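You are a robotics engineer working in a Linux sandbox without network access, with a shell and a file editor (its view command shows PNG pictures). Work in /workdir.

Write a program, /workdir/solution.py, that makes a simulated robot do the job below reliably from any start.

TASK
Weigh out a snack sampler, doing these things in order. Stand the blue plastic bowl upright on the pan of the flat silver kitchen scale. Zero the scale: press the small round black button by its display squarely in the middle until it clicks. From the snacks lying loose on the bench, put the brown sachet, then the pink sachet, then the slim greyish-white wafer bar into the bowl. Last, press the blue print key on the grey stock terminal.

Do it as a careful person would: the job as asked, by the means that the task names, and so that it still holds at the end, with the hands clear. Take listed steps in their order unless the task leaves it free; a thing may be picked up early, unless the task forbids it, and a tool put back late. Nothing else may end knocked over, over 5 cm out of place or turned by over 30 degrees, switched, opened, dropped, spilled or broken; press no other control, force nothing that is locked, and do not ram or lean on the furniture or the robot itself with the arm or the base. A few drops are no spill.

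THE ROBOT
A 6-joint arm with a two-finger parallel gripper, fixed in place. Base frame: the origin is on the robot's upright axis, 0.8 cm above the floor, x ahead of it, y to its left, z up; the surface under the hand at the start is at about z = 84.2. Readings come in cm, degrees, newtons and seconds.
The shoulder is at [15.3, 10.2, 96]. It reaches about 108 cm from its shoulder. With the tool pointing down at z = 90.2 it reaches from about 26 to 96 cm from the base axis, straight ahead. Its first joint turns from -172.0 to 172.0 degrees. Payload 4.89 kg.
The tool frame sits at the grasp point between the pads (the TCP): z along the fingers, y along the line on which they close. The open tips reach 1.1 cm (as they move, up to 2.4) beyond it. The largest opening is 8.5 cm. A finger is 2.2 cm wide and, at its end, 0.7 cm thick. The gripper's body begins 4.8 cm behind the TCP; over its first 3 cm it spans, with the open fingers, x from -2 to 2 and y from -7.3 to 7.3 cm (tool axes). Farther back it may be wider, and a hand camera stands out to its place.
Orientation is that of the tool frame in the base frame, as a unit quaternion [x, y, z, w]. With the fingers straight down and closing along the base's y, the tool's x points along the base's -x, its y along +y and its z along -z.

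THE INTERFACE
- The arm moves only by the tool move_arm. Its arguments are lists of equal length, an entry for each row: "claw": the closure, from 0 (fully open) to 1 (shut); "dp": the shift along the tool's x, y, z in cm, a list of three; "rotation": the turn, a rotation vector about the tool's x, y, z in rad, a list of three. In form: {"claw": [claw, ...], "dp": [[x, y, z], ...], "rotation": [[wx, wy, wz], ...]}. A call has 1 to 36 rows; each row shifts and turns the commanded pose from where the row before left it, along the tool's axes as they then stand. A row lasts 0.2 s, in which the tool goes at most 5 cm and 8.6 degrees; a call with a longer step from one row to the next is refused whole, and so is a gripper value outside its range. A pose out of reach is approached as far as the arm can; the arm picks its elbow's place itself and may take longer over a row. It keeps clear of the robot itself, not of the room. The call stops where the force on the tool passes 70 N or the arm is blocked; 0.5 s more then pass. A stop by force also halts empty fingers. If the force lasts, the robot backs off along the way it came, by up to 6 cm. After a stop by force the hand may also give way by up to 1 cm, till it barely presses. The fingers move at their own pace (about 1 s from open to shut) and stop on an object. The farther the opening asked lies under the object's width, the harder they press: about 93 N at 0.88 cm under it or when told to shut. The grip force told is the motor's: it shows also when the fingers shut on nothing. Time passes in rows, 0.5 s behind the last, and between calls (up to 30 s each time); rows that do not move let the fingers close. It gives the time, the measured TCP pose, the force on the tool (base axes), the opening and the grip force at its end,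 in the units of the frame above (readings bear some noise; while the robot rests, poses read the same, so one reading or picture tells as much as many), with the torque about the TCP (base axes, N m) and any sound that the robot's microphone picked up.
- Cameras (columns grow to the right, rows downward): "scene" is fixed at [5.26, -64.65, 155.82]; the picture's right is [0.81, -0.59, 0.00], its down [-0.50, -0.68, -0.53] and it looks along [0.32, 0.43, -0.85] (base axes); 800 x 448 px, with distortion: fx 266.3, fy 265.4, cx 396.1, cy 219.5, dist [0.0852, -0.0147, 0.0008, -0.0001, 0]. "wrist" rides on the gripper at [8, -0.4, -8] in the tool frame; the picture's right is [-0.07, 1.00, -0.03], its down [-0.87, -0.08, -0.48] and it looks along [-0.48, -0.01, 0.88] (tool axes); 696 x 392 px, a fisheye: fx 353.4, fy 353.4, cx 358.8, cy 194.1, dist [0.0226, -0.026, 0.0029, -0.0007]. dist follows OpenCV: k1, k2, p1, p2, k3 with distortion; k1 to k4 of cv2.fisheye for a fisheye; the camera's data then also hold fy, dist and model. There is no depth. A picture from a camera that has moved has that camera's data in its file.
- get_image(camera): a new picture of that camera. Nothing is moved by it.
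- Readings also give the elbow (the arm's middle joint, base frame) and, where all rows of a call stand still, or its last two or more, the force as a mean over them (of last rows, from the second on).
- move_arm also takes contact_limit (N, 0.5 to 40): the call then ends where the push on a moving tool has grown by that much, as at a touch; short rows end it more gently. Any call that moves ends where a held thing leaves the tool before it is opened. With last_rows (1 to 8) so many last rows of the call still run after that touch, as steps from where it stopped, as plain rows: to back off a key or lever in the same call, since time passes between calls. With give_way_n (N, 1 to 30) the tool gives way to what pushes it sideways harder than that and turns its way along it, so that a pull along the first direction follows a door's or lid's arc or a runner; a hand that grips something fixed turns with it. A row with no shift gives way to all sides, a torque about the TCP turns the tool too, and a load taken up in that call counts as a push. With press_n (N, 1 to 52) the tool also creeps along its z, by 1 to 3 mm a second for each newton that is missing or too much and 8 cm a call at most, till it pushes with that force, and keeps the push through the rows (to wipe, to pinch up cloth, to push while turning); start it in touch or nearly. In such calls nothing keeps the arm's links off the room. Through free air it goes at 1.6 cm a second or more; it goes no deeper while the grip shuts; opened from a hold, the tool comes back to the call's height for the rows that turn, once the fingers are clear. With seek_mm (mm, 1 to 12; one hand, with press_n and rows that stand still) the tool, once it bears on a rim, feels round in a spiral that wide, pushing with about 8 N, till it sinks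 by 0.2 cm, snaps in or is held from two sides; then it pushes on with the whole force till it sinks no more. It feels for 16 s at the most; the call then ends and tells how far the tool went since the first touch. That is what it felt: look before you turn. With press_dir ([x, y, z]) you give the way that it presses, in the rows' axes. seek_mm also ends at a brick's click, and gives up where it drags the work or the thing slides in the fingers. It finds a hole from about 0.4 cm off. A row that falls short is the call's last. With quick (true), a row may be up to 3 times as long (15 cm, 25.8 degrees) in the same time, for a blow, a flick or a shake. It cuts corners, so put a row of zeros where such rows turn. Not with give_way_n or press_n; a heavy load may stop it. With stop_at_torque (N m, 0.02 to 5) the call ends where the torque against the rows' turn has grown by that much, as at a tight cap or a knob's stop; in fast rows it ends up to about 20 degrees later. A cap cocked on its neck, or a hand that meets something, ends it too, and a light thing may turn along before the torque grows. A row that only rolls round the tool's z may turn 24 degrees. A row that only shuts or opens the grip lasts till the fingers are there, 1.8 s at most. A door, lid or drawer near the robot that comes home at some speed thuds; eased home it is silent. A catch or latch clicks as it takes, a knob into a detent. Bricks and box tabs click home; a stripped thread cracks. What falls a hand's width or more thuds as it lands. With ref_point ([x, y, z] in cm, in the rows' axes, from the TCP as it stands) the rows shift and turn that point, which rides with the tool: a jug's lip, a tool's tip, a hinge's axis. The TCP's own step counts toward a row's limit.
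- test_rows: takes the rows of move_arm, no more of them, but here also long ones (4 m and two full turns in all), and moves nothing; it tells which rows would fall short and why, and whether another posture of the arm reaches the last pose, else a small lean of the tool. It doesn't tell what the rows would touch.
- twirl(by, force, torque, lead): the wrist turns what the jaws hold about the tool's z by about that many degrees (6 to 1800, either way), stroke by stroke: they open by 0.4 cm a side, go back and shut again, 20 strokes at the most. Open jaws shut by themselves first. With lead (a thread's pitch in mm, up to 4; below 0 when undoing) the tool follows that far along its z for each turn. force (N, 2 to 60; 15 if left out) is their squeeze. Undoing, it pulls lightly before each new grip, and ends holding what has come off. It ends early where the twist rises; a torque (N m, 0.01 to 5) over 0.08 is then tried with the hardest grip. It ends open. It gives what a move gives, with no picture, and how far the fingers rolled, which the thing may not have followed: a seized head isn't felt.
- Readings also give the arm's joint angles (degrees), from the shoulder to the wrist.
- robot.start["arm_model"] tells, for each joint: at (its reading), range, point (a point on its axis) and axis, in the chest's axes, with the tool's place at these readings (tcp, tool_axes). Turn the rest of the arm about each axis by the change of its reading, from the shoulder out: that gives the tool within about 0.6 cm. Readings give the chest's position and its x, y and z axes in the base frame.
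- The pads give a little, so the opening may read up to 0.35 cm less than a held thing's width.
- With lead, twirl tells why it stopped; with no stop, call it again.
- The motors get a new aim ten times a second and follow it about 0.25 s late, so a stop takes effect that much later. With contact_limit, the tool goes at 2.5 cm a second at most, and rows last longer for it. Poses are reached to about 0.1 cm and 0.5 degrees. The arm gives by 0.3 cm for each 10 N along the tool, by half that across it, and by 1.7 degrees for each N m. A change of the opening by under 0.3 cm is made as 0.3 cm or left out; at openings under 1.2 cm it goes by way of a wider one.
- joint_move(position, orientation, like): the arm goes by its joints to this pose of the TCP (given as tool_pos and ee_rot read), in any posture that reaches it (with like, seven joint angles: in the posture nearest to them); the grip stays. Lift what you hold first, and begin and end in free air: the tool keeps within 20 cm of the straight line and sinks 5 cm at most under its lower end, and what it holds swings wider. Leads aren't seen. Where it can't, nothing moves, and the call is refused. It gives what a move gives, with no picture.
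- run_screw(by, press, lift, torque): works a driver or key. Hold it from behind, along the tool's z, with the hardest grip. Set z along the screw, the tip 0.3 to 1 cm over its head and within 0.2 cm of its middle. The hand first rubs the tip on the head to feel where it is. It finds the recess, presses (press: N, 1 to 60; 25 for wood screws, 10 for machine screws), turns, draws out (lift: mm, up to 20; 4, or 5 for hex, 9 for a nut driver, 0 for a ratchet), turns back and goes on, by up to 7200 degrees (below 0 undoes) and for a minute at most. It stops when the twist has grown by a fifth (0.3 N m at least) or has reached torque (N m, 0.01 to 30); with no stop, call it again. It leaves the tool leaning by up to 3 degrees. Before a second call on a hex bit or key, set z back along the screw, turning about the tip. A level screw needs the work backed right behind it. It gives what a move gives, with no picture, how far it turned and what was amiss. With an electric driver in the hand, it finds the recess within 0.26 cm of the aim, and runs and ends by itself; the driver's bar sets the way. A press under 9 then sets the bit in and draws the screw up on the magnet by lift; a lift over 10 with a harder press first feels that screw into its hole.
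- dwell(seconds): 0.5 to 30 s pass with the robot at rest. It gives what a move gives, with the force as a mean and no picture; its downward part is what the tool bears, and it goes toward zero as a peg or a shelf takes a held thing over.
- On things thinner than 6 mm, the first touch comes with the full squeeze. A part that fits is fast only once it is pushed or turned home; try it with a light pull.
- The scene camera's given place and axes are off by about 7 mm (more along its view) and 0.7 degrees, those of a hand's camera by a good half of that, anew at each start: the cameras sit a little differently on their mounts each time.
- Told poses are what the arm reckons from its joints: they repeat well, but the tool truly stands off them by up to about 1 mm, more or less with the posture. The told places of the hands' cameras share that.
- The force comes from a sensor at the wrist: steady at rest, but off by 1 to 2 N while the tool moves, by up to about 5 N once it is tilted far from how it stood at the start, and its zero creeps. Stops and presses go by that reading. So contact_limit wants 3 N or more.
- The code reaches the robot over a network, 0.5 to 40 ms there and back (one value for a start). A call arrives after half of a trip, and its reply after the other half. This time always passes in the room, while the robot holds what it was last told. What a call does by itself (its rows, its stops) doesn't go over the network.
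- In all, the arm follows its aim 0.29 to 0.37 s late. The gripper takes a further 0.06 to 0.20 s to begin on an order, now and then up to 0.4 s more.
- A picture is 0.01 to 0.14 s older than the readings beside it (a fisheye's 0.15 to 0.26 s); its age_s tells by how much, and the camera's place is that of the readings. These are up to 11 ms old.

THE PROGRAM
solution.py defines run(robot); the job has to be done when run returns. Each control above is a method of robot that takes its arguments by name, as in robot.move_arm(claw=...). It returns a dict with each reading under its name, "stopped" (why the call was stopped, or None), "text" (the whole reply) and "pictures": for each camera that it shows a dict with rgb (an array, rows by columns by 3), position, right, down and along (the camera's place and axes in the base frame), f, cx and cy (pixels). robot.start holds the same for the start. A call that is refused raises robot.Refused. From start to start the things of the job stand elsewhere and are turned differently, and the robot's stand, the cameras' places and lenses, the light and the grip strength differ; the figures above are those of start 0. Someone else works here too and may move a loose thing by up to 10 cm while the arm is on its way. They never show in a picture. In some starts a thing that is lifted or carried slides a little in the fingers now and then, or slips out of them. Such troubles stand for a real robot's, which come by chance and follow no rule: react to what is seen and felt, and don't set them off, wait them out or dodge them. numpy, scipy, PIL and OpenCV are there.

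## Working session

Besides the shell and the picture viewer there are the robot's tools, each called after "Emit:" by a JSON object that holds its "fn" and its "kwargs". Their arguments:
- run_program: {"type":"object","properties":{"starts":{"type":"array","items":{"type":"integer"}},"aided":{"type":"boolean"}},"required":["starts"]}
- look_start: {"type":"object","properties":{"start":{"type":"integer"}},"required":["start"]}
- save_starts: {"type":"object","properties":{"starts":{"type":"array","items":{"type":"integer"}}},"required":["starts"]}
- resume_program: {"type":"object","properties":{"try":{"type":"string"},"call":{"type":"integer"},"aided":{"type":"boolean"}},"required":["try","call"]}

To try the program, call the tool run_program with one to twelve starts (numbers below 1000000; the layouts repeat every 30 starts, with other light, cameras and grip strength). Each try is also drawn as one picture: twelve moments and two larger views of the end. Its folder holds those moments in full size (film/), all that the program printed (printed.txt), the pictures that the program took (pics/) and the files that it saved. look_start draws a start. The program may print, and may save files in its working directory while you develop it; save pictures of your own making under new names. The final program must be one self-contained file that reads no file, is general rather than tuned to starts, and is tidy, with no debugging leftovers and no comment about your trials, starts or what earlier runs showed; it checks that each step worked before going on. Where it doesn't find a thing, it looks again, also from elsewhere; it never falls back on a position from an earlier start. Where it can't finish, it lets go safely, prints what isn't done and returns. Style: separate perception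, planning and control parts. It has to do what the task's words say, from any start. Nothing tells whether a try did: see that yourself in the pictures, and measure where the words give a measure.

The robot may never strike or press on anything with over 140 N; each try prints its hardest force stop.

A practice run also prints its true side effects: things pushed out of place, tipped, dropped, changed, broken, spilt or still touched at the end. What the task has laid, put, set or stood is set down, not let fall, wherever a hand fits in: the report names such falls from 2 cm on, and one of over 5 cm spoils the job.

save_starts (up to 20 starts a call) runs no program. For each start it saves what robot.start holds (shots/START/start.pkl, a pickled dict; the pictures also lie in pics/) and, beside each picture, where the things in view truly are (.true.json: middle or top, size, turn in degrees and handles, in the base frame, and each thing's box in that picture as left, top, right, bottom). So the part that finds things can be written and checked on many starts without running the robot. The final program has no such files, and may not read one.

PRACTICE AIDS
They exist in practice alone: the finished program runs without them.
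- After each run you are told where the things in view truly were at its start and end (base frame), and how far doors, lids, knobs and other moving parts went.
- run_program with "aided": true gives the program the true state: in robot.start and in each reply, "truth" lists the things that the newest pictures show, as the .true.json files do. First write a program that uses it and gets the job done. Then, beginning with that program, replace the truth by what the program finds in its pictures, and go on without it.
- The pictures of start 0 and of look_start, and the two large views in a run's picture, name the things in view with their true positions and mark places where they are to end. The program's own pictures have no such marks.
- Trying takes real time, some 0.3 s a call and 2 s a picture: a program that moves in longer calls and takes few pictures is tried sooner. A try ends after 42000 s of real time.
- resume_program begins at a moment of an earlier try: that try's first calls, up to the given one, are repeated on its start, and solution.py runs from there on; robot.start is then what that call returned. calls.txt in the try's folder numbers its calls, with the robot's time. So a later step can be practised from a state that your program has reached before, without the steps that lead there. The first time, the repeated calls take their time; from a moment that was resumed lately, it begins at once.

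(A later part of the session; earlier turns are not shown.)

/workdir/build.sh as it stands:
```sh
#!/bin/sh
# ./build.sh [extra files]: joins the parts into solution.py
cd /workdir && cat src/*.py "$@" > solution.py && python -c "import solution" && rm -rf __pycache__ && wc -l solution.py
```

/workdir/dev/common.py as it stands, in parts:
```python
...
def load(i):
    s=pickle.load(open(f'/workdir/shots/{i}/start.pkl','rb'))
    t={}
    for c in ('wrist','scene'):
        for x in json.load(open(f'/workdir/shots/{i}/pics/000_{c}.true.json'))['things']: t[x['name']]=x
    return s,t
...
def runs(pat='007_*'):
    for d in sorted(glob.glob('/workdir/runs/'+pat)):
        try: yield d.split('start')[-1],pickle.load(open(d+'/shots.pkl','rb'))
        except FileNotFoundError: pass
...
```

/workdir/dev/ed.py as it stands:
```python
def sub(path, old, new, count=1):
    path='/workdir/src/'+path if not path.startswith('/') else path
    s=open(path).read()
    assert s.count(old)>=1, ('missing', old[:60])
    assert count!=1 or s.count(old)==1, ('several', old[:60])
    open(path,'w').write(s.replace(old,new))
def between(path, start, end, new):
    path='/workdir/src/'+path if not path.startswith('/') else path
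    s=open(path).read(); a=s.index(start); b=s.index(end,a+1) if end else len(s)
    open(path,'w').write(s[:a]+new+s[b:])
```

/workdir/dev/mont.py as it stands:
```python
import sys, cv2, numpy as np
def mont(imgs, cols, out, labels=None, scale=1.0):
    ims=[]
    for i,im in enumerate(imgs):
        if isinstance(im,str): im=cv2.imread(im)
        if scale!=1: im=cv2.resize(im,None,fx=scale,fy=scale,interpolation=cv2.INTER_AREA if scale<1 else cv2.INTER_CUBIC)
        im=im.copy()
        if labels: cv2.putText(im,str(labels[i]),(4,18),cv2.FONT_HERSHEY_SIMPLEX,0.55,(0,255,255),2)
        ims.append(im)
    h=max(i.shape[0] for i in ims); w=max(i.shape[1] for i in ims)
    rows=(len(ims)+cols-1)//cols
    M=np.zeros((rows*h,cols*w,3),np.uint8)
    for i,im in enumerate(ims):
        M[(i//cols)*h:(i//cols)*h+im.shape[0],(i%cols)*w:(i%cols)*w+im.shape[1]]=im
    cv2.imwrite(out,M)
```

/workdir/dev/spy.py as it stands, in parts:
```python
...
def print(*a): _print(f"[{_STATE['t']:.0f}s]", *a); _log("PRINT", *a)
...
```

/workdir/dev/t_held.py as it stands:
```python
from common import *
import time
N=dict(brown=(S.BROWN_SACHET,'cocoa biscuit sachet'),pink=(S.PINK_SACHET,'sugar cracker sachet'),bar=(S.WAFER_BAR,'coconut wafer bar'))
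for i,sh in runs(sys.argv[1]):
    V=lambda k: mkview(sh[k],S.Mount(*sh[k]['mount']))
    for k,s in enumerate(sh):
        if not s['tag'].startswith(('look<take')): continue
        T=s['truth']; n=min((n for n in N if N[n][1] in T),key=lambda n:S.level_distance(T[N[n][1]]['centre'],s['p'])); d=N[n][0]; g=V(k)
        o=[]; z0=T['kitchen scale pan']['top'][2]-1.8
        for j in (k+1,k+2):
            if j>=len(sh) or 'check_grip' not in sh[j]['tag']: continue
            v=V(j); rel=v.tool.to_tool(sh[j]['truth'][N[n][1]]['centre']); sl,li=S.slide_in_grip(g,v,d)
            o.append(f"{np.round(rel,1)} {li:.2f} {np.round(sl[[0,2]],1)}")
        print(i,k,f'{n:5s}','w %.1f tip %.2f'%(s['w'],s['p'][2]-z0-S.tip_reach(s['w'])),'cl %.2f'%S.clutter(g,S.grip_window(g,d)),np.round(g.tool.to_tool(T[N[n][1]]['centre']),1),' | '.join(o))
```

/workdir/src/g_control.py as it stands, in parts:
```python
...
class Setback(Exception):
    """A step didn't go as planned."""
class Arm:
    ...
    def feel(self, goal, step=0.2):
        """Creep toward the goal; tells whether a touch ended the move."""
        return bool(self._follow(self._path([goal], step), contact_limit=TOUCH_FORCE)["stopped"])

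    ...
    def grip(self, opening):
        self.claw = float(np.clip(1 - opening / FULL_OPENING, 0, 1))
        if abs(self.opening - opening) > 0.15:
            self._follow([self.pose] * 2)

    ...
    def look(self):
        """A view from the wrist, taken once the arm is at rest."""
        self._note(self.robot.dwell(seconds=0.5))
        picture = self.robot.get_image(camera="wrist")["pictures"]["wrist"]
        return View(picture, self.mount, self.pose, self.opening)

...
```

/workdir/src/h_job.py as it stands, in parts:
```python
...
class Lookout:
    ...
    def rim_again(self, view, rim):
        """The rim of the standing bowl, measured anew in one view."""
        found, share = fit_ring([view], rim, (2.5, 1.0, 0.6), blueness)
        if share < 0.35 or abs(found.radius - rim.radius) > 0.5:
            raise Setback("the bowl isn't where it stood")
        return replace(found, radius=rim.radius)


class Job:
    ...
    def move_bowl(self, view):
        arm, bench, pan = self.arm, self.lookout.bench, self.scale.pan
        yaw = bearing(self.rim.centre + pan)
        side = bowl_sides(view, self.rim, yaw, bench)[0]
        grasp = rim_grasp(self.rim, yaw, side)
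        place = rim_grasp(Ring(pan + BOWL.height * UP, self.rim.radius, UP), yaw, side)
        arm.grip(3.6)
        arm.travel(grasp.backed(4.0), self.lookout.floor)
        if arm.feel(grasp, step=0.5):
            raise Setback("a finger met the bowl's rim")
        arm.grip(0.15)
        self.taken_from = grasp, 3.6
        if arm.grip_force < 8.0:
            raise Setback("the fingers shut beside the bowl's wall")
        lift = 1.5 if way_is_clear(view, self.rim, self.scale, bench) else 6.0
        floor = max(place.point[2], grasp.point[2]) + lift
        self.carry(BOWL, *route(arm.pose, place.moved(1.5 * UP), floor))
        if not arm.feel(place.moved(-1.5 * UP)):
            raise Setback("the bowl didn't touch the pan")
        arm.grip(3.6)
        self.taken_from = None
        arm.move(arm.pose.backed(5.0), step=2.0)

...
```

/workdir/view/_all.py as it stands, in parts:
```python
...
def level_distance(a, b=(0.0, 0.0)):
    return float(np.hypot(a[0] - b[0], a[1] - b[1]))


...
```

```bash
cd /workdir/dev && python t_held.py '015_*' 2>&1 | cut -c1-170; sed -n '8,34p' ../runs/015_start119/log.txt | cut -c1-170; grep -h "mean_grip\|changed_area" ../runs/015_*/log.txt | awk '{printf "%s %s; ", $3,$4}'
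```

```text
101 21 brown w 4.4 tip 0.02 cl 0.67 [-0.1 -0.1  1.6] [-0.1 -0.1  1.7] 0.57 [-0.   0.5] | [-0.2 -0.2  1.8] 0.43 [-0.  0.]
101 27 pink  w 4.7 tip 0.01 cl 0.89 [0.  0.1 1.5] [0.1 0.  1.6] 0.58 [-0.   0.5] | [0.1 0.  1.8] 0.48 [-0.   0.5]
101 33 bar   w 1.5 tip -0.05 cl 0.87 [-0.1 -0.   1.7] [-0.1 -0.   2.1] 0.95 [-0.  0.] | [-0.  -0.1  2.2] 0.83 [-0.   0.5]
103 21 brown w 4.4 tip 0.09 cl 0.88 [0.3 0.1 1.7] [0.2 0.1 1.7] 0.85 [-0.  0.] | [0.3 0.1 1.8] 0.74 [-0.   0.5]
103 27 pink  w 4.7 tip 0.02 cl 0.88 [0.3 0.1 1.5] [ 0.3 -0.   1.7] 0.56 [-0.   0.5] | [ 0.2 -0.   1.7] 0.60 [-0.   0.5]
103 33 bar   w 1.6 tip -0.01 cl 0.77 [-0.1 -0.1  1.7] [-0.1 -0.1  2.2] 0.91 [-0.  0.] | [-0.2 -0.1  2.2] 0.75 [-0.   1.5]
104 21 brown w 4.3 tip -0.04 cl 0.84 [0.2 0.1 1.6] [0.2 0.1 1.7] 0.87 [-0.   0.5] | [0.3 0.1 1.8] 0.73 [-0.3  1.5]
104 27 pink  w 4.6 tip -0.02 cl 0.92 [ 0.2 -0.   1.4] [ 0.2 -0.   1.6] 0.94 [-0.  0.] | [ 0.1 -0.   1.6] 0.80 [-0.  0.]
104 33 bar   w 1.5 tip -0.07 cl 0.82 [0.1 0.  1.7] [0.1 0.1 2.1] 0.90 [-0.  1.] | [0.1 0.1 2.1] 0.81 [-0.3  1.5]
105 21 brown w 4.5 tip 0.13 cl 0.83 [0.2 0.1 1.6] [0.2 0.1 1.8] 0.90 [-0.  0.] | [0.1 0.1 1.8] 0.84 [-0.3  1. ]
105 27 pink  w 4.7 tip 0.08 cl 0.91 [0.3 0.  1.4] [ 0.3 -0.1  1.6] 0.94 [-0.   0.5] | [ 0.2 -0.   1.6] 0.86 [-0.3  1. ]
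105 33 bar   w 1.6 tip 0.03 cl 0.86 [ 0.1 -0.1  1.8] [ 0.1 -0.1  2.1] 0.94 [-0.   0.5] | [ 0.1 -0.1  2.1] 0.86 [0.3 0. ]
119 23 brown w 4.3 tip 0.06 cl 0.71 [-0.  -0.1  1.6] [-0.  -0.1  1.7] 0.73 [-0.   0.5] | [-0.1 -0.1  1.8] 0.43 [-0.  0.]
119 33 pink  w 4.7 tip 0.02 cl 0.87 [0.3 0.1 1.5] [0.3 0.  1.6] 0.79 [-0.   0.5] | [0.2 0.1 1.7] 0.53 [-0.3  1.5]
119 39 bar   w 1.6 tip -0.01 cl 0.87 [0.1 0.  1.7] [0.2 0.  2.1] 0.97 [-0.   0.5] | [0.1 0.  2.2] 0.91 [-0.3  1.5]
98 21 brown w 4.4 tip 0.07 cl 0.78 [-0.8 -0.   1.5] [-0.7  0.   1.8] 0.69 [-0.  0.] | [-0.7  0.   1.9] 0.57 [-0.  0.]
98 27 pink  w 4.7 tip 0.17 cl 0.88 [0.3 0.1 1.5] [0.3 0.1 1.7] 0.61 [-0.   0.5] | [0.3 0.  1.8] 0.70 [-0.   0.5]
98 33 bar   w 1.6 tip 0.06 cl 0.85 [-0.  -0.   1.7] [-0.  -0.1  2. ] 0.98 [-0.  0.] | [0.  0.  2.1] 0.90 [-0.  0.]
  39.8 #11  refine blue bowl S[40.85 22.3  91.47] a0 s0.96 z1.02
  42.5 #12  fit_ring (R[40.93 22.29 91.43] r7.49 t0.4, 1.000)
  42.5 #12  bowl_sides (-90, 90)
  44.2 #12  grip<move_bowl<stand_bowl [ 44.52  15.55 107.81] F [-0.2, 1.3, 0.4] w 3.68 0.1   
  48.4 #12  feel<move_bowl<stand_bowl [42.16 15.18 91.19] F [0.5, 0.5, 0.9] w 3.68 0.1   
  49.9 #12  grip<move_bowl<stand_bowl [42.17 15.18 91.21] F [0.5, 0.4, 1.0] w 0.0 56.9   
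  49.9 #12  way_is_clear True
  53.2 #12  move<carry<move_bowl<stand_bowl [ 54.34 -12.74  94.5 ] F [0.4, 0.7, 0.7] w 0.0 57.3   
  56.9 #12  feel<move_bowl<stand_bowl [ 54.17 -12.69  91.52] F [0.5, 0.1, 1.0] w 0.0 56.9   
  56.9 #12  PRINT Setback while trying to stand the bowl on the scale: the bowl didn't touch the pan
  63.4 #12  feel<clear_hand [42.22 15.22 91.24] F [0.4, 0.5, 1.0] w 0.0 57.3   
  64.9 #12  grip<clear_hand [42.22 15.22 91.25] F [0.5, 0.6, 0.8] w 3.58 0.0   
  67.8 #12  grip<clear_hand [ 42.17  15.2  101.38] F [0.5, 0.4, 0.5] w 8.48 0.1   
  70.6 #13  scan blue bowl (S[48.63 25.09 91.47] a0 s0.97 z1.00)
  70.6 #13  refine blue bowl S[48.76 25.13 91.47] a0 s0.97 z1.02
  73.4 #14  fit_ring (R[48.62 25.05 91.66] r7.44 t0.6, 1.000)
  73.4 #14  bowl_sides (-90, 90)
  75.2 #14  grip<move_bowl<stand_bowl [ 52.32  18.41 107.69] F [-0.1, 1.2, 0.7] w 3.55 0.0   
  79.4 #14  feel<move_bowl<stand_bowl [49.92 18.04 91.47] F [0.3, 0.2, 0.7] w 3.55 0.1   
  81.3 #14  grip<move_bowl<stand_bowl [49.92 18.04 91.45] F [0.5, 0.3, 0.9] w 0.38 66.2   
  81.3 #14  way_is_clear True
  84.5 #14  move<carry<move_bowl<stand_bowl [ 54.23 -12.72  94.58] F [0.5, 0.8, 0.0] w 0.38 66.5   
  87.0 #14  feel<move_bowl<stand_bowl [ 54.22 -12.61  93.23] F [0.5, 0.3, 1.1] w 0.38 66.2  stopped in row 10: the force on the tool 
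  88.5 #14  grip<move_bowl<stand_bowl [ 54.22 -12.61  93.23] F [0.4, 0.5, 0.6] w 3.58 0.1   
  91.5 #14  grip<overview<candidates<find<find_bowl<stand_bowl [ 54.49 -14.2   98.  ] F [0.3, 1.1, 0.0] w 8.48 0.1   
  94.5 #15  scan blue bowl (S[53.95 -5.6  91.47] a0 s0.64 z1.00)
  94.5 #15  refine blue bowl S[53.48 -5.61 91.47] a0 s0.64 z1.10
mean_grip_force 0.65; mean_grip_force 0.78; changed_area 72.742; mean_grip_force 0.92; mean_grip_force 0.63; changed_area 72.675; changed_area 30.397; changed_area 70.380; mean_grip_force 0.87; changed_area 77.242; changed_area 31.207; changed_area 74.498; changed_area 75.847; changed_area 31.995; changed_area 76.770; changed_area 74.453; changed_area 31.837; mean_grip_force 0.52; changed_area 75.802; mean_grip_force 0.58; changed_area 67.005; changed_area 26.910; mean_grip_force 0.5; changed_area 75.150; changed_area 78.795; changed_area 34.718; 
```

```bash
cd /workdir/dev && cat > t_end.py <<'E'
from common import *
ims=[];lab=[]
for i,sh in runs(sys.argv[1]):
    ks=[k for k,s in enumerate(sh) if 'look_into_bowl' in s['tag']]
    for k in ks[-int(sys.argv[2]):]:
        ims.append(cv2.cvtColor(sh[k]['pic']['rgb'][:330,170:550],cv2.COLOR_RGB2BGR)); lab.append(f'{i} {k}')
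mont(ims,6,'/workdir/view/a.png',lab,0.68)
E
python t_end.py '015_*' 3
```

```text
(no output)
```

View /workdir/view/a.png

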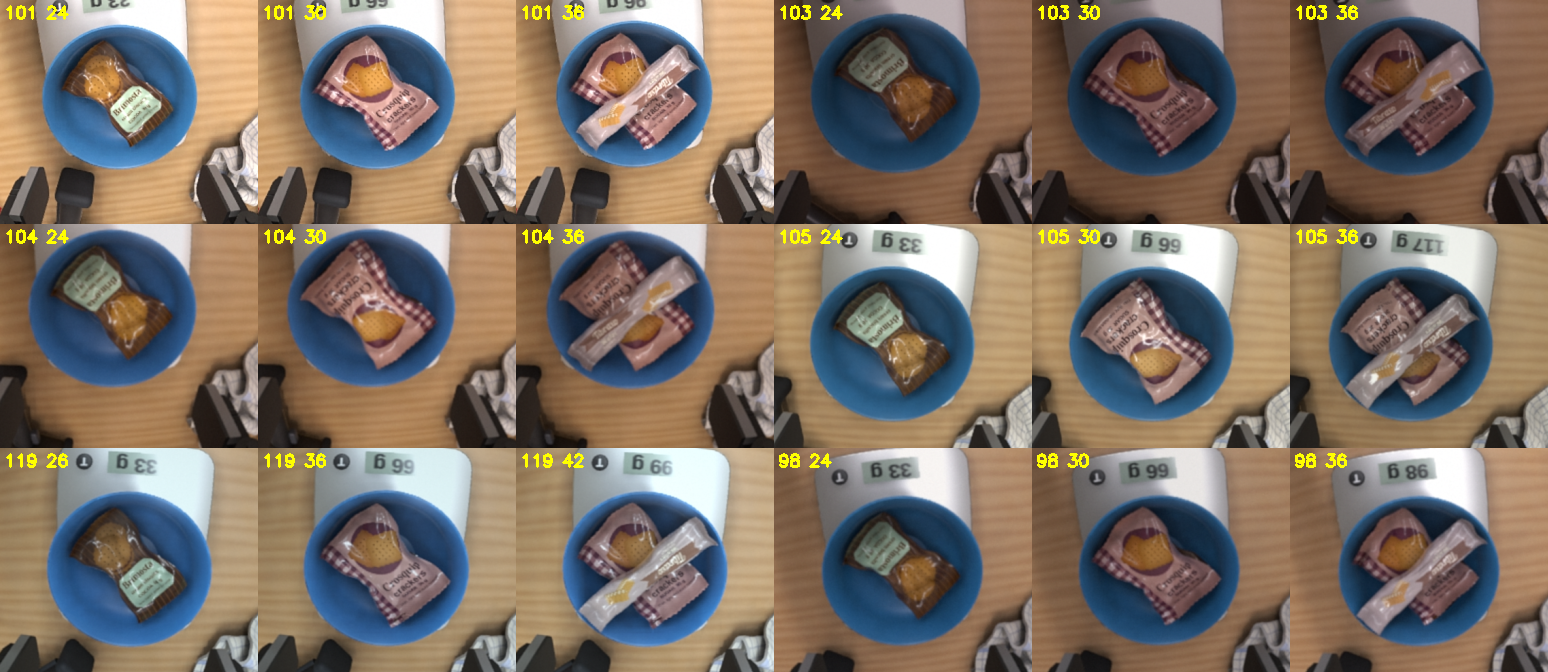

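```bash
cd /workdir/dev && cat > /tmp/p3.py <<'E'
from ed import *
sub('h_job.py','''        if arm.feel(grasp, step=0.5):
''','''        if level_distance(self.lookout.rim_again(arm.look(), self.rim).centre, self.rim.centre) > 0.8:
            raise Setback("the bowl has been moved")
        if arm.feel(grasp, step=0.5):
''')
sub('h_job.py','''        if arm.grip_force < 8.0:
''','''        if arm.opening < 0.12 or arm.grip_force < 8.0:
''')
sub('h_job.py','arm.grip(0.15)','arm.grip(0.2)')
E
PYTHONPATH=. python /tmp/p3.py && grep -h "grip<move_bowl" ../runs/015_*/log.txt | awk '$(NF-1)<1 {print $(NF-1), $NF}'; python - <<'E'
import json
t=json.load(open('/workdir/shots/0/pics/000_scene.true.json'))
print(t.keys()); 
for x in t['things']:
    if any(k in x['name'] for k in ('wafer bar','bowl')): print(x)
for k in t:
    if k!='things': print(k,str(t[k])[:900])
E
cd .. && ./build.sh dev/spy.py
```

```text
0.59 50.2
0.51 66.9
0.6 90.0
0.53 92.6
0.0 56.9
0.38 66.2
0.57 34.5
dict_keys(['time_s', 'things'])
{'name': 'plastic bowl', 'centre': [48.7, -7.2, 87.2], 'size': [15.0, 14.6, 6.1], 'yaw': -127.0, 'tilt': 0, 'foot_top_z': [84.2, 90.3], 'box': [379, 129, 421, 164]}
{'name': 'coconut wafer bar', 'centre': [60.0, -12.6, 85.1], 'size': [2.8, 14.8, 1.8], 'yaw': -59.0, 'tilt': 0, 'foot_top_z': [84.2, 86.0], 'box': [422, 134, 442, 165]}
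time_s 0.0
1331 solution.py
```

Emit:
{"fn": "run_program", "kwargs": {"starts": [106,107,108,109,110,111,112,113], "aided": true}}

```text
start 106: the program ran to its end; ended at 286 s after 194 calls; force stops 0; side effects: none; picture: runs/016_start106/film.png
truly, at the start (base frame, cm): plastic bowl middle [55.5, -14.2, 88.4], turned -53.0 degrees; kitchen scale pan top [45.9, -37.4, 87.2], turned -129.0 degrees; kitchen scale tare button middle [34.3, -35.2, 87.3], slid to -0.0 (shut 0.0, open 0.2); cocoa biscuit sachet middle [14.1, -53.4, 86.2], turned -36.0 degrees; sugar cracker sachet middle [91.2, 15.8, 86.2], turned 135.0 degrees; coconut wafer bar middle [76.8, -0.9, 86.3], turned 123.0 degrees; print key middle [83.7, -43.0, 89.7], slid to -0.0 (shut 0.0, open 0.3); vanilla wafer box middle [84.7, -14.2, 87.0], turned -91.0 degrees; checked cloth middle [72.5, -34.1, 87.4], its own corners [[79.1, -42.4, 85.6], [67.4, -42.9, 85.7], [63.1, -25.3, 85.6], [83.9, -34.7, 89.8]], 36% lying open; kitchen scale middle [44.5, -36.3, 86.3], turned -129.0 degrees
truly, at the end (base frame, cm): plastic bowl middle [46.3, -37.4, 90.2], turned -53.0 degrees; sugar cracker sachet middle [46.1, -37.3, 90.6]; coconut wafer bar middle [46.3, -37.3, 92.1]; print key middle [83.7, -43.0, 89.7], slid to -0.0 (shut 0.0, open 0.3); save key middle [86.8, -39.3, 89.7], slid to -0.0 (shut 0.0, open 0.3); plus key middle [88.2, -43.8, 89.7], slid to -0.0 (shut 0.0, open 0.3); minus key middle [91.5, -40.0, 89.7], slid to -0.0 (shut 0.0, open 0.3); clear key middle [89.9, -35.7, 89.7], slid to -0.0 (shut 0.0, open 0.3); terminal mode slider middle [91.7, -47.7, 90.1], slid to 0.0 (shut 0.0, open 1.6); stock terminal middle [91.0, -46.8, 91.1], turned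 -130.0 degrees; checked cloth middle [72.5, -34.1, 87.4], its own corners [[79.1, -42.4, 85.6], [67.4, -42.9, 85.7], [63.1, -25.3, 85.6], [83.9, -34.7, 89.8]], 36% lying open; terminal power switch middle [96.1, -42.4, 90.1], slid to 1.6 (shut 0.0, open 1.6); printer lid middle [105.7, -37.9, 95.0], turned to -0.0 degrees (shut 0.0, open 105.0); stock terminal plug middle [103.6, -59.5, 102.4], turned -130.0 degrees; stock terminal cord middle [98.8, -60.4, 89.0]; vanilla wafer box middle [84.7, -14.2, 87.0], turned -91.0 degrees
truly, parts that move: kitchen scale tare button slides from 0 (shut) to 2 (open) mm: -0 at the start, -0 to 1.7 on the way, -0 at the end; print key slides from 0 (shut) to 3 (open) mm: -0 at the start, -0 to 3 on the way, -0 at the end; scanner trigger slides from 0 (shut) to 4 (open) mm: -0 at the start, -0 to -0 on the way, -0 at the end; save key slides from 0 (shut) to 3 (open) mm: -0 at the start, -0 to -0 on the way, -0 at the end; clear key slides from 0 (shut) to 3 (open) mm: -0 at the start, -0 to -0 on the way, -0 at the end; plus key slides from 0 (shut) to 3 (open) mm: -0 at the start, -0 to -0 on the way, -0 at the end; minus key slides from 0 (shut) to 3 (open) mm: -0 at the start, -0 to -0 on the way, -0 at the end; top bench drawer slides from 0 (shut) to 495 (open) mm: 0 at the start, 0 to 0 on the way, 0 at the end
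[286s] All steps are done.

start 107: the program ran to its end; ended at 267 s after 188 calls; force stops 0; side effects: none; picture: runs/016_start107/film.png
truly, at the start (base frame, cm): plastic bowl middle [51.1, -12.9, 88.5], turned 120.0 degrees; kitchen scale pan top [41.1, -32.8, 87.2], turned -127.0 degrees; kitchen scale tare button middle [29.5, -30.9, 87.3], slid to -0.0 (shut 0.0, open 0.2); cocoa biscuit sachet middle [23.8, -56.9, 86.3], turned -59.0 degrees; sugar cracker sachet middle [74.4, 19.4, 86.3], turned -53.0 degrees; coconut wafer bar middle [56.5, 8.0, 86.3], turned -41.0 degrees; print key middle [79.3, -37.6, 89.7], slid to -0.0 (shut 0.0, open 0.3); scanner trigger middle [45.6, -52.2, 88.7], slid to -0.0 (shut 0.0, open 0.4); barcode scanner middle [43.8, -53.2, 88.7], turned -84.0 degrees; kitchen scale middle [39.6, -31.8, 86.3], turned -127.0 degrees; chocolate wafer box middle [29.4, -72.2, 87.0], turned -130.0 degrees; cheese cracker sachet middle [26.0, -85.7, 95.1], turned -131.0 degrees; cheese cracker sachet middle [26.1, -85.7, 93.4], turned -128.0 degrees
truly, at the end (base frame, cm): plastic bowl middle [41.0, -32.5, 90.3], turned 121.0 degrees; kitchen scale tare button middle [29.5, -30.9, 87.3], slid to -0.0 (shut 0.0, open 0.2); cocoa biscuit sachet middle [41.1, -32.6, 89.3]; sugar cracker sachet middle [40.9, -32.6, 90.6]; coconut wafer bar middle [41.1, -32.4, 92.3]; print key middle [79.3, -37.6, 89.7], slid to -0.0 (shut 0.0, open 0.3); plus key middle [83.8, -38.3, 89.7], slid to -0.0 (shut 0.0, open 0.3); save key middle [82.3, -33.8, 89.7], slid to -0.0 (shut 0.0, open 0.3); minus key middle [87.0, -34.4, 89.7], slid to -0.0 (shut 0.0, open 0.3); terminal mode slider middle [87.3, -42.1, 90.2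], slid to 0.0 (shut 0.0, open 1.6); clear key middle [85.3, -30.1, 89.7], slid to -0.0 (shut 0.0, open 0.3); stock terminal middle [86.6, -41.2, 91.2], turned -129.0 degrees; terminal power switch middle [91.7, -36.7, 90.2], slid to 1.6 (shut 0.0, open 1.6); checked cloth middle [67.9, -28.9, 87.4], its own corners [[74.6, -37.0, 85.7], [63.0, -37.8, 85.8], [58.3, -20.3, 85.7], [79.3, -29.3, 89.8]], 36% lying open; printer lid middle [101.1, -32.0, 95.0], turned to -0.0 degrees (shut 0.0, open 105.0); stock terminal cord middle [94.7, -54.6, 89.1]
truly, parts that move: kitchen scale tare button slides from 0 (shut) to 2 (open) mm: -0 at the start, -0 to 1.9 on the way, -0 at the end; print key slides from 0 (shut) to 3 (open) mm: -0 at the start, -0 to 3 on the way, -0 at the end; scanner trigger slides from 0 (shut) to 4 (open) mm: -0 at the start, -0 to -0 on the way, -0 at the end; save key slides from 0 (shut) to 3 (open) mm: -0 at the start, -0 to -0 on the way, -0 at the end; clear key slides from 0 (shut) to 3 (open) mm: -0 at the start, -0 to -0 on the way, -0 at the end; plus key slides from 0 (shut) to 3 (open) mm: -0 at the start, -0 to -0 on the way, -0 at the end; minus key slides from 0 (shut) to 3 (open) mm: -0 at the start, -0 to -0 on the way, -0 at the end; terminal mode slider slides from 0 (shut) to 16 (open) mm: 0 at the start, 0 to 0 on the way, 0 at the end
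[267s] All steps are done.

start 108: the program ran to its end; ended at 261 s after 191 calls; force stops 0; side effects: none; picture: runs/016_start108/film.png
truly, at the start (base frame, cm): plastic bowl middle [50.0, -17.4, 88.1], turned 131.0 degrees; kitchen scale pan top [37.6, -38.9, 86.8], turned -133.0 degrees; kitchen scale tare button middle [26.2, -35.9, 86.9], slid to -0.0 (shut 0.0, open 0.2); cocoa biscuit sachet middle [19.5, -51.9, 85.9], turned -175.0 degrees; sugar cracker sachet middle [79.8, 8.3, 85.9], turned 7.0 degrees; coconut wafer bar middle [44.3, -6.7, 85.9], turned 149.0 degrees; print key middle [75.8, -43.5, 89.3], slid to -0.0 (shut 0.0, open 0.3)
truly, at the end (base frame, cm): plastic bowl middle [37.0, -39.1, 89.9], turned 126.0 degrees; print key middle [75.8, -43.5, 89.3], slid to -0.0 (shut 0.0, open 0.3); plus key middle [80.3, -44.3, 89.3], slid to -0.0 (shut 0.0, open 0.3); save key middle [78.9, -39.8, 89.3], slid to -0.0 (shut 0.0, open 0.3); minus key middle [83.5, -40.4, 89.3], slid to -0.0 (shut 0.0, open 0.3); terminal mode slider middle [83.8, -48.1, 89.8], slid to 0.0 (shut 0.0, open 1.6); clear key middle [81.9, -36.1, 89.3], slid to -0.0 (shut 0.0, open 0.3); stock terminal middle [83.1, -47.2, 90.8], turned -130.0 degrees; terminal power switch middle [88.2, -42.7, 89.8], slid to 1.6 (shut 0.0, open 1.6); checked cloth middle [64.5, -34.7, 87.1], its own corners [[71.2, -42.9, 85.3], [59.5, -43.6, 85.4], [55.0, -26.0, 85.3], [75.9, -35.2, 89.4]], 36% lying open; printer lid middle [97.7, -38.1, 94.7], turned to -0.0 degrees (shut 0.0, open 105.0); stock terminal plug middle [95.9, -59.7, 102.0], turned -130.0 degrees; vanilla wafer box middle [79.0, -11.6, 86.6], turned -121.0 degrees; scanner trigger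 middle [47.6, -61.7, 88.3], slid to -0.0 (shut 0.0, open 0.4); lid middle [99.6, -17.0, 106.0], turned -172.0 degrees; water bottle middle [99.6, -17.0, 95.7], turned -172.0 degrees
truly, parts that move: kitchen scale tare button slides from 0 (shut) to 2 (open) mm: -0 at the start, -0 to 1 on the way, -0 at the end; print key slides from 0 (shut) to 3 (open) mm: -0 at the start, -0 to 2.2 on the way, -0 at the end; save key slides from 0 (shut) to 3 (open) mm: -0 at the start, -0 to -0 on the way, -0 at the end; clear key slides from 0 (shut) to 3 (open) mm: -0 at the start, -0 to -0 on the way, -0 at the end; plus key slides from 0 (shut) to 3 (open) mm: -0 at the start, -0 to -0 on the way, -0 at the end; minus key slides from 0 (shut) to 3 (open) mm: -0 at the start, -0 to -0 on the way, -0 at the end; terminal mode slider slides from 0 (shut) to 16 (open) mm: 0 at the start, 0 to 0 on the way, 0 at the end; terminal power switch slides from 0 (shut) to 16 (open) mm: 16 at the start, 16 to 16 on the way, 16 at the end
[261s] All steps are done.

start 109: the program ran to its end; ended at 246 s after 194 calls; force stops 0; side effects: none; picture: runs/016_start109/film.png
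truly, at the start (base frame, cm): plastic bowl middle [44.7, -21.0, 88.6], turned 88.0 degrees; kitchen scale pan top [35.3, -45.3, 87.4], turned -141.0 degrees; kitchen scale tare button middle [24.5, -40.6, 87.5], slid to -0.0 (shut 0.0, open 0.2); cocoa biscuit sachet middle [1.6, -69.4, 86.4], turned 35.0 degrees; sugar cracker sachet middle [84.5, -7.0, 86.4], turned 144.0 degrees; coconut wafer bar middle [81.8, -20.0, 86.5], turned -151.0 degrees; print key middle [70.8, -58.2, 89.9], slid to -0.0 (shut 0.0, open 0.3); kitchen scale middle [34.2, -43.9, 86.5], turned -141.0 degrees; scanner trigger middle [38.8, -69.8, 88.9], slid to -0.0 (shut 0.0, open 0.4); barcode scanner middle [37.6, -68.2, 88.9], turned -166.0 degrees; chocolate wafer box middle [22.4, -74.5, 87.2], turned -161.0 degrees
truly, at the end (base frame, cm): plastic bowl middle [34.8, -44.9, 90.4], turned 90.0 degrees; kitchen scale pan top [35.3, -45.3, 87.4], turned -141.0 degrees; kitchen scale tare button middle [24.5, -40.6, 87.5], slid to -0.0 (shut 0.0, open 0.2); cocoa biscuit sachet middle [34.9, -45.0, 89.5]; sugar cracker sachet middle [34.7, -44.9, 90.7]; coconut wafer bar middle [34.9, -44.8, 92.2]; print key middle [70.8, -58.2, 89.9], slid to -0.0 (shut 0.0, open 0.3); save key middle [74.5, -55.2, 89.9], slid to -0.0 (shut 0.0, open 0.3); plus key middle [75.1, -59.9, 89.9], slid to -0.0 (shut 0.0, open 0.3); minus key middle [79.0, -56.8, 89.9], slid to -0.0 (shut 0.0, open 0.3); clear key middle [78.3, -52.2, 89.9], slid to -0.0 (shut 0.0, open 0.3); terminal mode slider middle [77.7, -64.3, 90.3], slid to 0.0 (shut 0.0, open 1.6); stock terminal middle [77.2, -63.3, 91.3], turned -141.0 degrees; checked cloth middle [61.5, -47.3, 87.6], its own corners [[66.4, -56.7, 85.8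], [54.8, -55.0, 85.9], [54.0, -36.8, 85.8], [72.6, -50.1, 90.0]], 36% lying open; terminal power switch middle [83.1, -60.0, 90.3], slid to 1.6 (shut 0.0, open 1.6); printer lid middle [93.3, -57.5, 95.2], turned to -0.0 degrees (shut 0.0, open 105.0)
truly, parts that move: kitchen scale tare button slides from 0 (shut) to 2 (open) mm: -0 at the start, -0 to 2 on the way, -0 at the end; print key slides from 0 (shut) to 3 (open) mm: -0 at the start, -0 to 3 on the way, -0 at the end; scanner trigger slides from 0 (shut) to 4 (open) mm: -0 at the start, -0 to -0 on the way, -0 at the end; save key slides from 0 (shut) to 3 (open) mm: -0 at the start, -0 to -0 on the way, -0 at the end; plus key slides from 0 (shut) to 3 (open) mm: -0 at the start, -0 to -0 on the way, -0 at the end; clear key slides from 0 (shut) to 3 (open) mm: -0 at the start, -0 to -0 on the way, -0 at the end; ink pad lid turns from 0 (shut) to 170 (open) degrees: -0 at the start, -0 to -0 on the way, -0 at the end; minus key slides from 0 (shut) to 3 (open) mm: -0 at the start, -0 to -0 on the way, -0 at the end
[246s] All steps are done.

start 110: the program ran to its end; ended at 239 s after 188 calls; force stops 0; side effects: none; picture: runs/016_start110/film.png
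truly, at the start (base frame, cm): plastic bowl middle [51.2, -8.6, 88.3], turned 7.0 degrees; kitchen scale pan top [44.7, -35.2, 87.0], turned -128.0 degrees; kitchen scale tare button middle [33.1, -33.2, 87.2], slid to -0.0 (shut 0.0, open 0.2); cocoa biscuit sachet middle [17.6, -54.0, 86.1], turned -65.0 degrees; sugar cracker sachet middle [78.5, 15.4, 86.1], turned -33.0 degrees; coconut wafer bar middle [63.3, 2.3, 86.1], turned -146.0 degrees; print key middle [82.3, -40.7, 89.6], slid to -0.0 (shut 0.0, open 0.3); checked cloth middle [71.1, -31.7, 87.3], its own corners [[77.6, -40.1, 85.5], [66.0, -40.6, 85.6], [61.8, -22.9, 85.5], [82.5, -32.4, 89.7]], 36% lying open; kitchen scale middle [43.3, -34.1, 86.1], turned -128.0 degrees; vanilla wafer box middle [85.3, -10.6, 86.8], turned -109.0 degrees; save key middle [85.4, -37.1, 89.6], slid to -0.0 (shut 0.0, open 0.3)
truly, at the end (base frame, cm): plastic bowl middle [44.8, -35.1, 90.1], turned 4.0 degrees; sugar cracker sachet middle [44.7, -35.1, 90.5]; coconut wafer bar middle [45.3, -35.1, 91.8]; print key middle [82.3, -40.7, 89.6], slid to -0.0 (shut 0.0, open 0.3); save key middle [85.4, -37.1, 89.6], slid to -0.0 (shut 0.0, open 0.3); plus key middle [86.8, -41.6, 89.6], slid to -0.0 (shut 0.0, open 0.3); minus key middle [90.0, -37.8, 89.6], slid to -0.0 (shut 0.0, open 0.3); clear key middle [88.5, -33.4, 89.6], slid to -0.0 (shut 0.0, open 0.3); terminal mode slider middle [90.2, -45.4, 90.0], slid to 0.0 (shut 0.0, open 1.6); stock terminal middle [89.5, -44.6, 91.0], turned -131.0 degrees; checked cloth middle [71.1, -31.7, 87.3], its own corners [[77.6, -40.1, 85.5], [66.0, -40.6, 85.6], [61.8, -22.9, 85.5], [82.5, -32.4, 89.7]], 36% lying open; terminal power switch middle [94.7, -40.2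, 90.0], slid to 1.6 (shut 0.0, open 1.6); printer lid middle [104.3, -35.8, 94.9], turned to -0.0 degrees (shut 0.0, open 105.0); stock terminal plug middle [102.0, -57.3, 102.2], turned -131.0 degrees; stock terminal cord middle [97.2, -58.2, 88.9]; vanilla wafer box middle [85.3, -10.6, 86.8], turned -109.0 degrees
truly, parts that move: kitchen scale tare button slides from 0 (shut) to 2 (open) mm: -0 at the start, -0 to 2 on the way, -0 at the end; print key slides from 0 (shut) to 3 (open) mm: -0 at the start, -0 to 2.9 on the way, -0 at the end; save key slides from 0 (shut) to 3 (open) mm: -0 at the start, -0 to -0 on the way, -0 at the end; scanner trigger slides from 0 (shut) to 4 (open) mm: -0 at the start, -0 to -0 on the way, -0 at the end; clear key slides from 0 (shut) to 3 (open) mm: -0 at the start, -0 to -0 on the way, -0 at the end; foot charging pin slides from 0 (shut) to 3 (open) mm: -0 at the start, -0 to -0 on the way, -0 at the end; top bench drawer slides from 0 (shut) to 495 (open) mm: 0 at the start, 0 to 0 on the way, 0 at the end; second bench drawer slides from 0 (shut) to 495 (open) mm: 0 at the start, 0 to 0 on the way, 0 at the end
[239s] All steps are done.

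start 111: the program ran to its end; ended at 276 s after 201 calls; force stops 0; side effects: none; picture: runs/016_start111/film.png
truly, at the start (base frame, cm): plastic bowl middle [50.7, -21.8, 88.0], turned -103.0 degrees; kitchen scale pan top [42.0, -42.9, 86.8], turned -127.0 degrees; kitchen scale tare button middle [30.4, -41.0, 86.9], slid to -0.0 (shut 0.0, open 0.2); cocoa biscuit sachet middle [3.2, -67.2, 85.8], turned -25.0 degrees; sugar cracker sachet middle [69.6, 13.6, 85.8], turned 29.0 degrees; coconut wafer bar middle [80.4, 1.0, 85.9], turned -98.0 degrees; print key middle [80.4, -47.2, 89.3], slid to -0.0 (shut 0.0, open 0.3); vanilla wafer box middle [80.6, -20.0, 86.6], turned -95.0 degrees; checked cloth middle [68.9, -38.7, 87.0], its own corners [[75.8, -46.8, 85.2], [64.2, -47.7, 85.3], [59.3, -30.2, 85.2], [80.4, -39.0, 89.4]], 36% lying open
truly, at the end (base frame, cm): plastic bowl middle [42.2, -43.0, 89.8], turned -104.0 degrees; kitchen scale pan top [42.0, -42.9, 86.8], turned -127.0 degrees; kitchen scale tare button middle [30.4, -41.0, 86.9], slid to -0.0 (shut 0.0, open 0.2); cocoa biscuit sachet middle [42.3, -43.0, 88.9]; sugar cracker sachet middle [42.1, -42.9, 90.3]; coconut wafer bar middle [42.1, -43.0, 91.9]; print key middle [80.4, -47.2, 89.3], slid to -0.0 (shut 0.0, open 0.3); save key middle [83.4, -43.5, 89.3], slid to -0.0 (shut 0.0, open 0.3); plus key middle [85.0, -47.9, 89.3], slid to -0.0 (shut 0.0, open 0.3); minus key middle [88.1, -44.0, 89.3], slid to -0.0 (shut 0.0, open 0.3); clear key middle [86.4, -39.7, 89.3], slid to -0.0 (shut 0.0, open 0.3); terminal mode slider middle [88.6, -51.6, 89.7], slid to 0.0 (shut 0.0, open 1.6); checked cloth middle [68.9, -38.7, 87.0], its own corners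 [[75.8, -46.8, 85.2], [64.2, -47.7, 85.3], [59.3, -30.2, 85.2], [80.4, -39.0, 89.4]], 36% lying open; stock terminal middle [87.8, -50.8, 90.7], turned -128.0 degrees; terminal power switch middle [92.9, -46.2, 89.7], slid to 1.6 (shut 0.0, open 1.6); printer lid middle [102.3, -41.4, 94.6], turned to -0.0 degrees (shut 0.0, open 105.0)
truly, parts that move: kitchen scale tare button slides from 0 (shut) to 2 (open) mm: -0 at the start, -0 to 2 on the way, -0 at the end; print key slides from 0 (shut) to 3 (open) mm: -0 at the start, -0 to 3 on the way, -0 at the end; scanner trigger slides from 0 (shut) to 4 (open) mm: -0 at the start, -0 to -0 on the way, -0 at the end; save key slides from 0 (shut) to 3 (open) mm: -0 at the start, -0 to -0 on the way, -0 at the end; clear key slides from 0 (shut) to 3 (open) mm: -0 at the start, -0 to -0 on the way, -0 at the end; plus key slides from 0 (shut) to 3 (open) mm: -0 at the start, -0 to -0 on the way, -0 at the end; minus key slides from 0 (shut) to 3 (open) mm: -0 at the start, -0 to -0 on the way, -0 at the end; top bench drawer slides from 0 (shut) to 495 (open) mm: 0 at the start, 0 to 0 on the way, 0 at the end
[276s] All steps are done.

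start 112: the program ran to its end; ended at 282 s after 234 calls; force stops 0; side effects: none; picture: runs/016_start112/film.png
truly, at the start (base frame, cm): plastic bowl middle [48.2, -15.8, 88.8], turned 64.0 degrees; kitchen scale pan top [40.4, -36.5, 87.5], turned -133.0 degrees; kitchen scale tare button middle [29.0, -33.4, 87.6], slid to -0.0 (shut 0.0, open 0.2); cocoa biscuit sachet middle [13.6, -48.4, 86.6], turned -11.0 degrees; sugar cracker sachet middle [81.3, 6.3, 86.6], turned -70.0 degrees; coconut wafer bar middle [58.1, -4.8, 86.6], turned 24.0 degrees; print key middle [78.8, -42.5, 90.0], slid to -0.0 (shut 0.0, open 0.3); checked cloth middle [67.7, -33.4, 87.8], its own corners [[74.2, -41.8, 86.0], [62.6, -42.2, 86.1], [58.5, -24.5, 86.0], [79.2, -34.2, 90.1]], 36% lying open; vanilla wafer box middle [80.1, -14.4, 87.3], turned -143.0 degrees; kitchen scale middle [39.0, -35.2, 86.6], turned -133.0 degrees
truly, at the end (base frame, cm): plastic bowl middle [40.1, -36.2, 90.6], turned 69.0 degrees; kitchen scale pan top [40.4, -36.5, 87.5], turned -133.0 degrees; kitchen scale tare button middle [29.0, -33.4, 87.6], slid to -0.0 (shut 0.0, open 0.2); sugar cracker sachet middle [39.9, -36.2, 90.9]; coconut wafer bar middle [40.3, -36.5, 92.5]; print key middle [78.8, -42.5, 90.0], slid to -0.0 (shut 0.0, open 0.3); save key middle [82.0, -38.9, 90.0], slid to -0.0 (shut 0.0, open 0.3); plus key middle [83.4, -43.4, 90.0], slid to -0.0 (shut 0.0, open 0.3); minus key middle [86.7, -39.6, 90.0], slid to -0.0 (shut 0.0, open 0.3); clear key middle [85.2, -35.2, 90.0], slid to -0.0 (shut 0.0, open 0.3); terminal mode slider middle [86.8, -47.3, 90.5], slid to 0.0 (shut 0.0, open 1.6); stock terminal middle [86.1, -46.4, 91.5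], turned -131.0 degrees; terminal power switch middle [91.3, -42.1, 90.5], slid to 1.6 (shut 0.0, open 1.6); checked cloth middle [67.7, -33.4, 87.8], its own corners [[74.2, -41.8, 86.0], [62.6, -42.2, 86.1], [58.5, -24.5, 86.0], [79.2, -34.2, 90.1]], 36% lying open; printer lid middle [100.9, -37.7, 95.4], turned to -0.0 degrees (shut 0.0, open 105.0); stock terminal plug middle [98.5, -59.2, 102.7], turned -131.0 degrees
truly, parts that move: kitchen scale tare button slides from 0 (shut) to 2 (open) mm: -0 at the start, -0 to 2 on the way, -0 at the end; print key slides from 0 (shut) to 3 (open) mm: -0 at the start, -0 to 3 on the way, -0 at the end; save key slides from 0 (shut) to 3 (open) mm: -0 at the start, -0 to -0 on the way, -0 at the end; clear key slides from 0 (shut) to 3 (open) mm: -0 at the start, -0 to -0 on the way, -0 at the end; scanner trigger slides from 0 (shut) to 4 (open) mm: -0 at the start, -0 to -0 on the way, -0 at the end; plus key slides from 0 (shut) to 3 (open) mm: -0 at the start, -0 to -0 on the way, -0 at the end; top bench drawer slides from 0 (shut) to 495 (open) mm: 0 at the start, 0 to 0 on the way, 0 at the end; second bench drawer slides from 0 (shut) to 495 (open) mm: 0 at the start, 0 to 0 on the way, 0 at the end
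[282s] All steps are done.

start 113: the program ran to its end; ended at 254 s after 197 calls; force stops 0; side effects: none; picture: runs/016_start113/film.png
truly, at the start (base frame, cm): plastic bowl middle [40.6, -13.4, 87.1], turned 143.0 degrees; kitchen scale pan top [36.1, -37.8, 85.8], turned -131.0 degrees; kitchen scale tare button middle [24.6, -35.2, 85.9], slid to -0.0 (shut 0.0, open 0.2); cocoa biscuit sachet middle [3.8, -51.7, 84.9], turned -8.0 degrees; sugar cracker sachet middle [76.4, 3.9, 84.9], turned 33.0 degrees; coconut wafer bar middle [60.8, -3.1, 84.9], turned 58.0 degrees; print key middle [73.1, -44.2, 88.3], slid to -0.0 (shut 0.0, open 0.3); kitchen scale middle [34.7, -36.7, 84.9], turned -131.0 degrees; scanner trigger middle [39.6, -60.9, 87.3], slid to -0.0 (shut 0.0, open 0.4); barcode scanner middle [38.3, -59.3, 87.3], turned -164.0 degrees; checked cloth middle [62.2, -34.9, 86.0], its own corners [[68.5, -43.4, 84.3], [56.9, -43.5, 84.4], [53.2, -25.8, 84.3], [73.6, -35.9, 88.4]], 36% lying open
truly, at the end (base frame, cm): plastic bowl middle [35.8, -37.7, 88.9], turned 145.0 degrees; kitchen scale tare button middle [24.6, -35.2, 85.9], slid to -0.0 (shut 0.0, open 0.2); cocoa biscuit sachet middle [35.9, -37.7, 87.9]; sugar cracker sachet middle [35.4, -37.5, 89.2]; coconut wafer bar middle [35.7, -37.7, 90.9]; print key middle [73.1, -44.2, 88.3], slid to -0.0 (shut 0.0, open 0.3); plus key middle [77.6, -45.1, 88.3], slid to -0.0 (shut 0.0, open 0.3); save key middle [76.4, -40.6, 88.3], slid to -0.0 (shut 0.0, open 0.3); minus key middle [81.0, -41.4, 88.3], slid to -0.0 (shut 0.0, open 0.3); terminal mode slider middle [80.9, -49.1, 88.8], slid to 0.0 (shut 0.0, open 1.6); clear key middle [79.6,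 -37.0, 88.3], slid to -0.0 (shut 0.0, open 0.3); stock terminal middle [80.3, -48.2, 89.8], turned -132.0 degrees; terminal power switch middle [85.6, -44.0, 88.8], slid to 1.6 (shut 0.0, open 1.6); checked cloth middle [62.2, -34.9, 86.0], its own corners [[68.5, -43.4, 84.3], [56.9, -43.5, 84.4], [53.2, -25.8, 84.3], [73.6, -35.9, 88.4]], 36% lying open; printer lid middle [95.3, -39.8, 93.6], turned to -0.0 degrees (shut 0.0, open 105.0); stock terminal plug middle [92.5, -61.3, 101.0], turned -132.0 degrees
truly, parts that move: kitchen scale tare button slides from 0 (shut) to 2 (open) mm: -0 at the start, -0 to 1.4 on the way, -0 at the end; print key slides from 0 (shut) to 3 (open) mm: -0 at the start, -0 to 3 on the way, -0 at the end; scanner trigger slides from 0 (shut) to 4 (open) mm: -0 at the start, -0 to -0 on the way, -0 at the end; save key slides from 0 (shut) to 3 (open) mm: -0 at the start, -0 to -0 on the way, -0 at the end; top bench drawer slides from 0 (shut) to 495 (open) mm: 0 at the start, 0 to 0 on the way, 0 at the end; second bench drawer slides from 0 (shut) to 495 (open) mm: 0 at the start, 0 to 0 on the way, 0 at the end; plus key slides from 0 (shut) to 3 (open) mm: -0 at the start, -0 to -0 on the way, -0 at the end; clear key slides from 0 (shut) to 3 (open) mm: -0 at the start, -0 to -0 on the way, -0 at the end
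[95s] Setback while trying to put the brown sachet into the bowl: the brown sachet isn't where it was seen
[254s] All steps are done.
```

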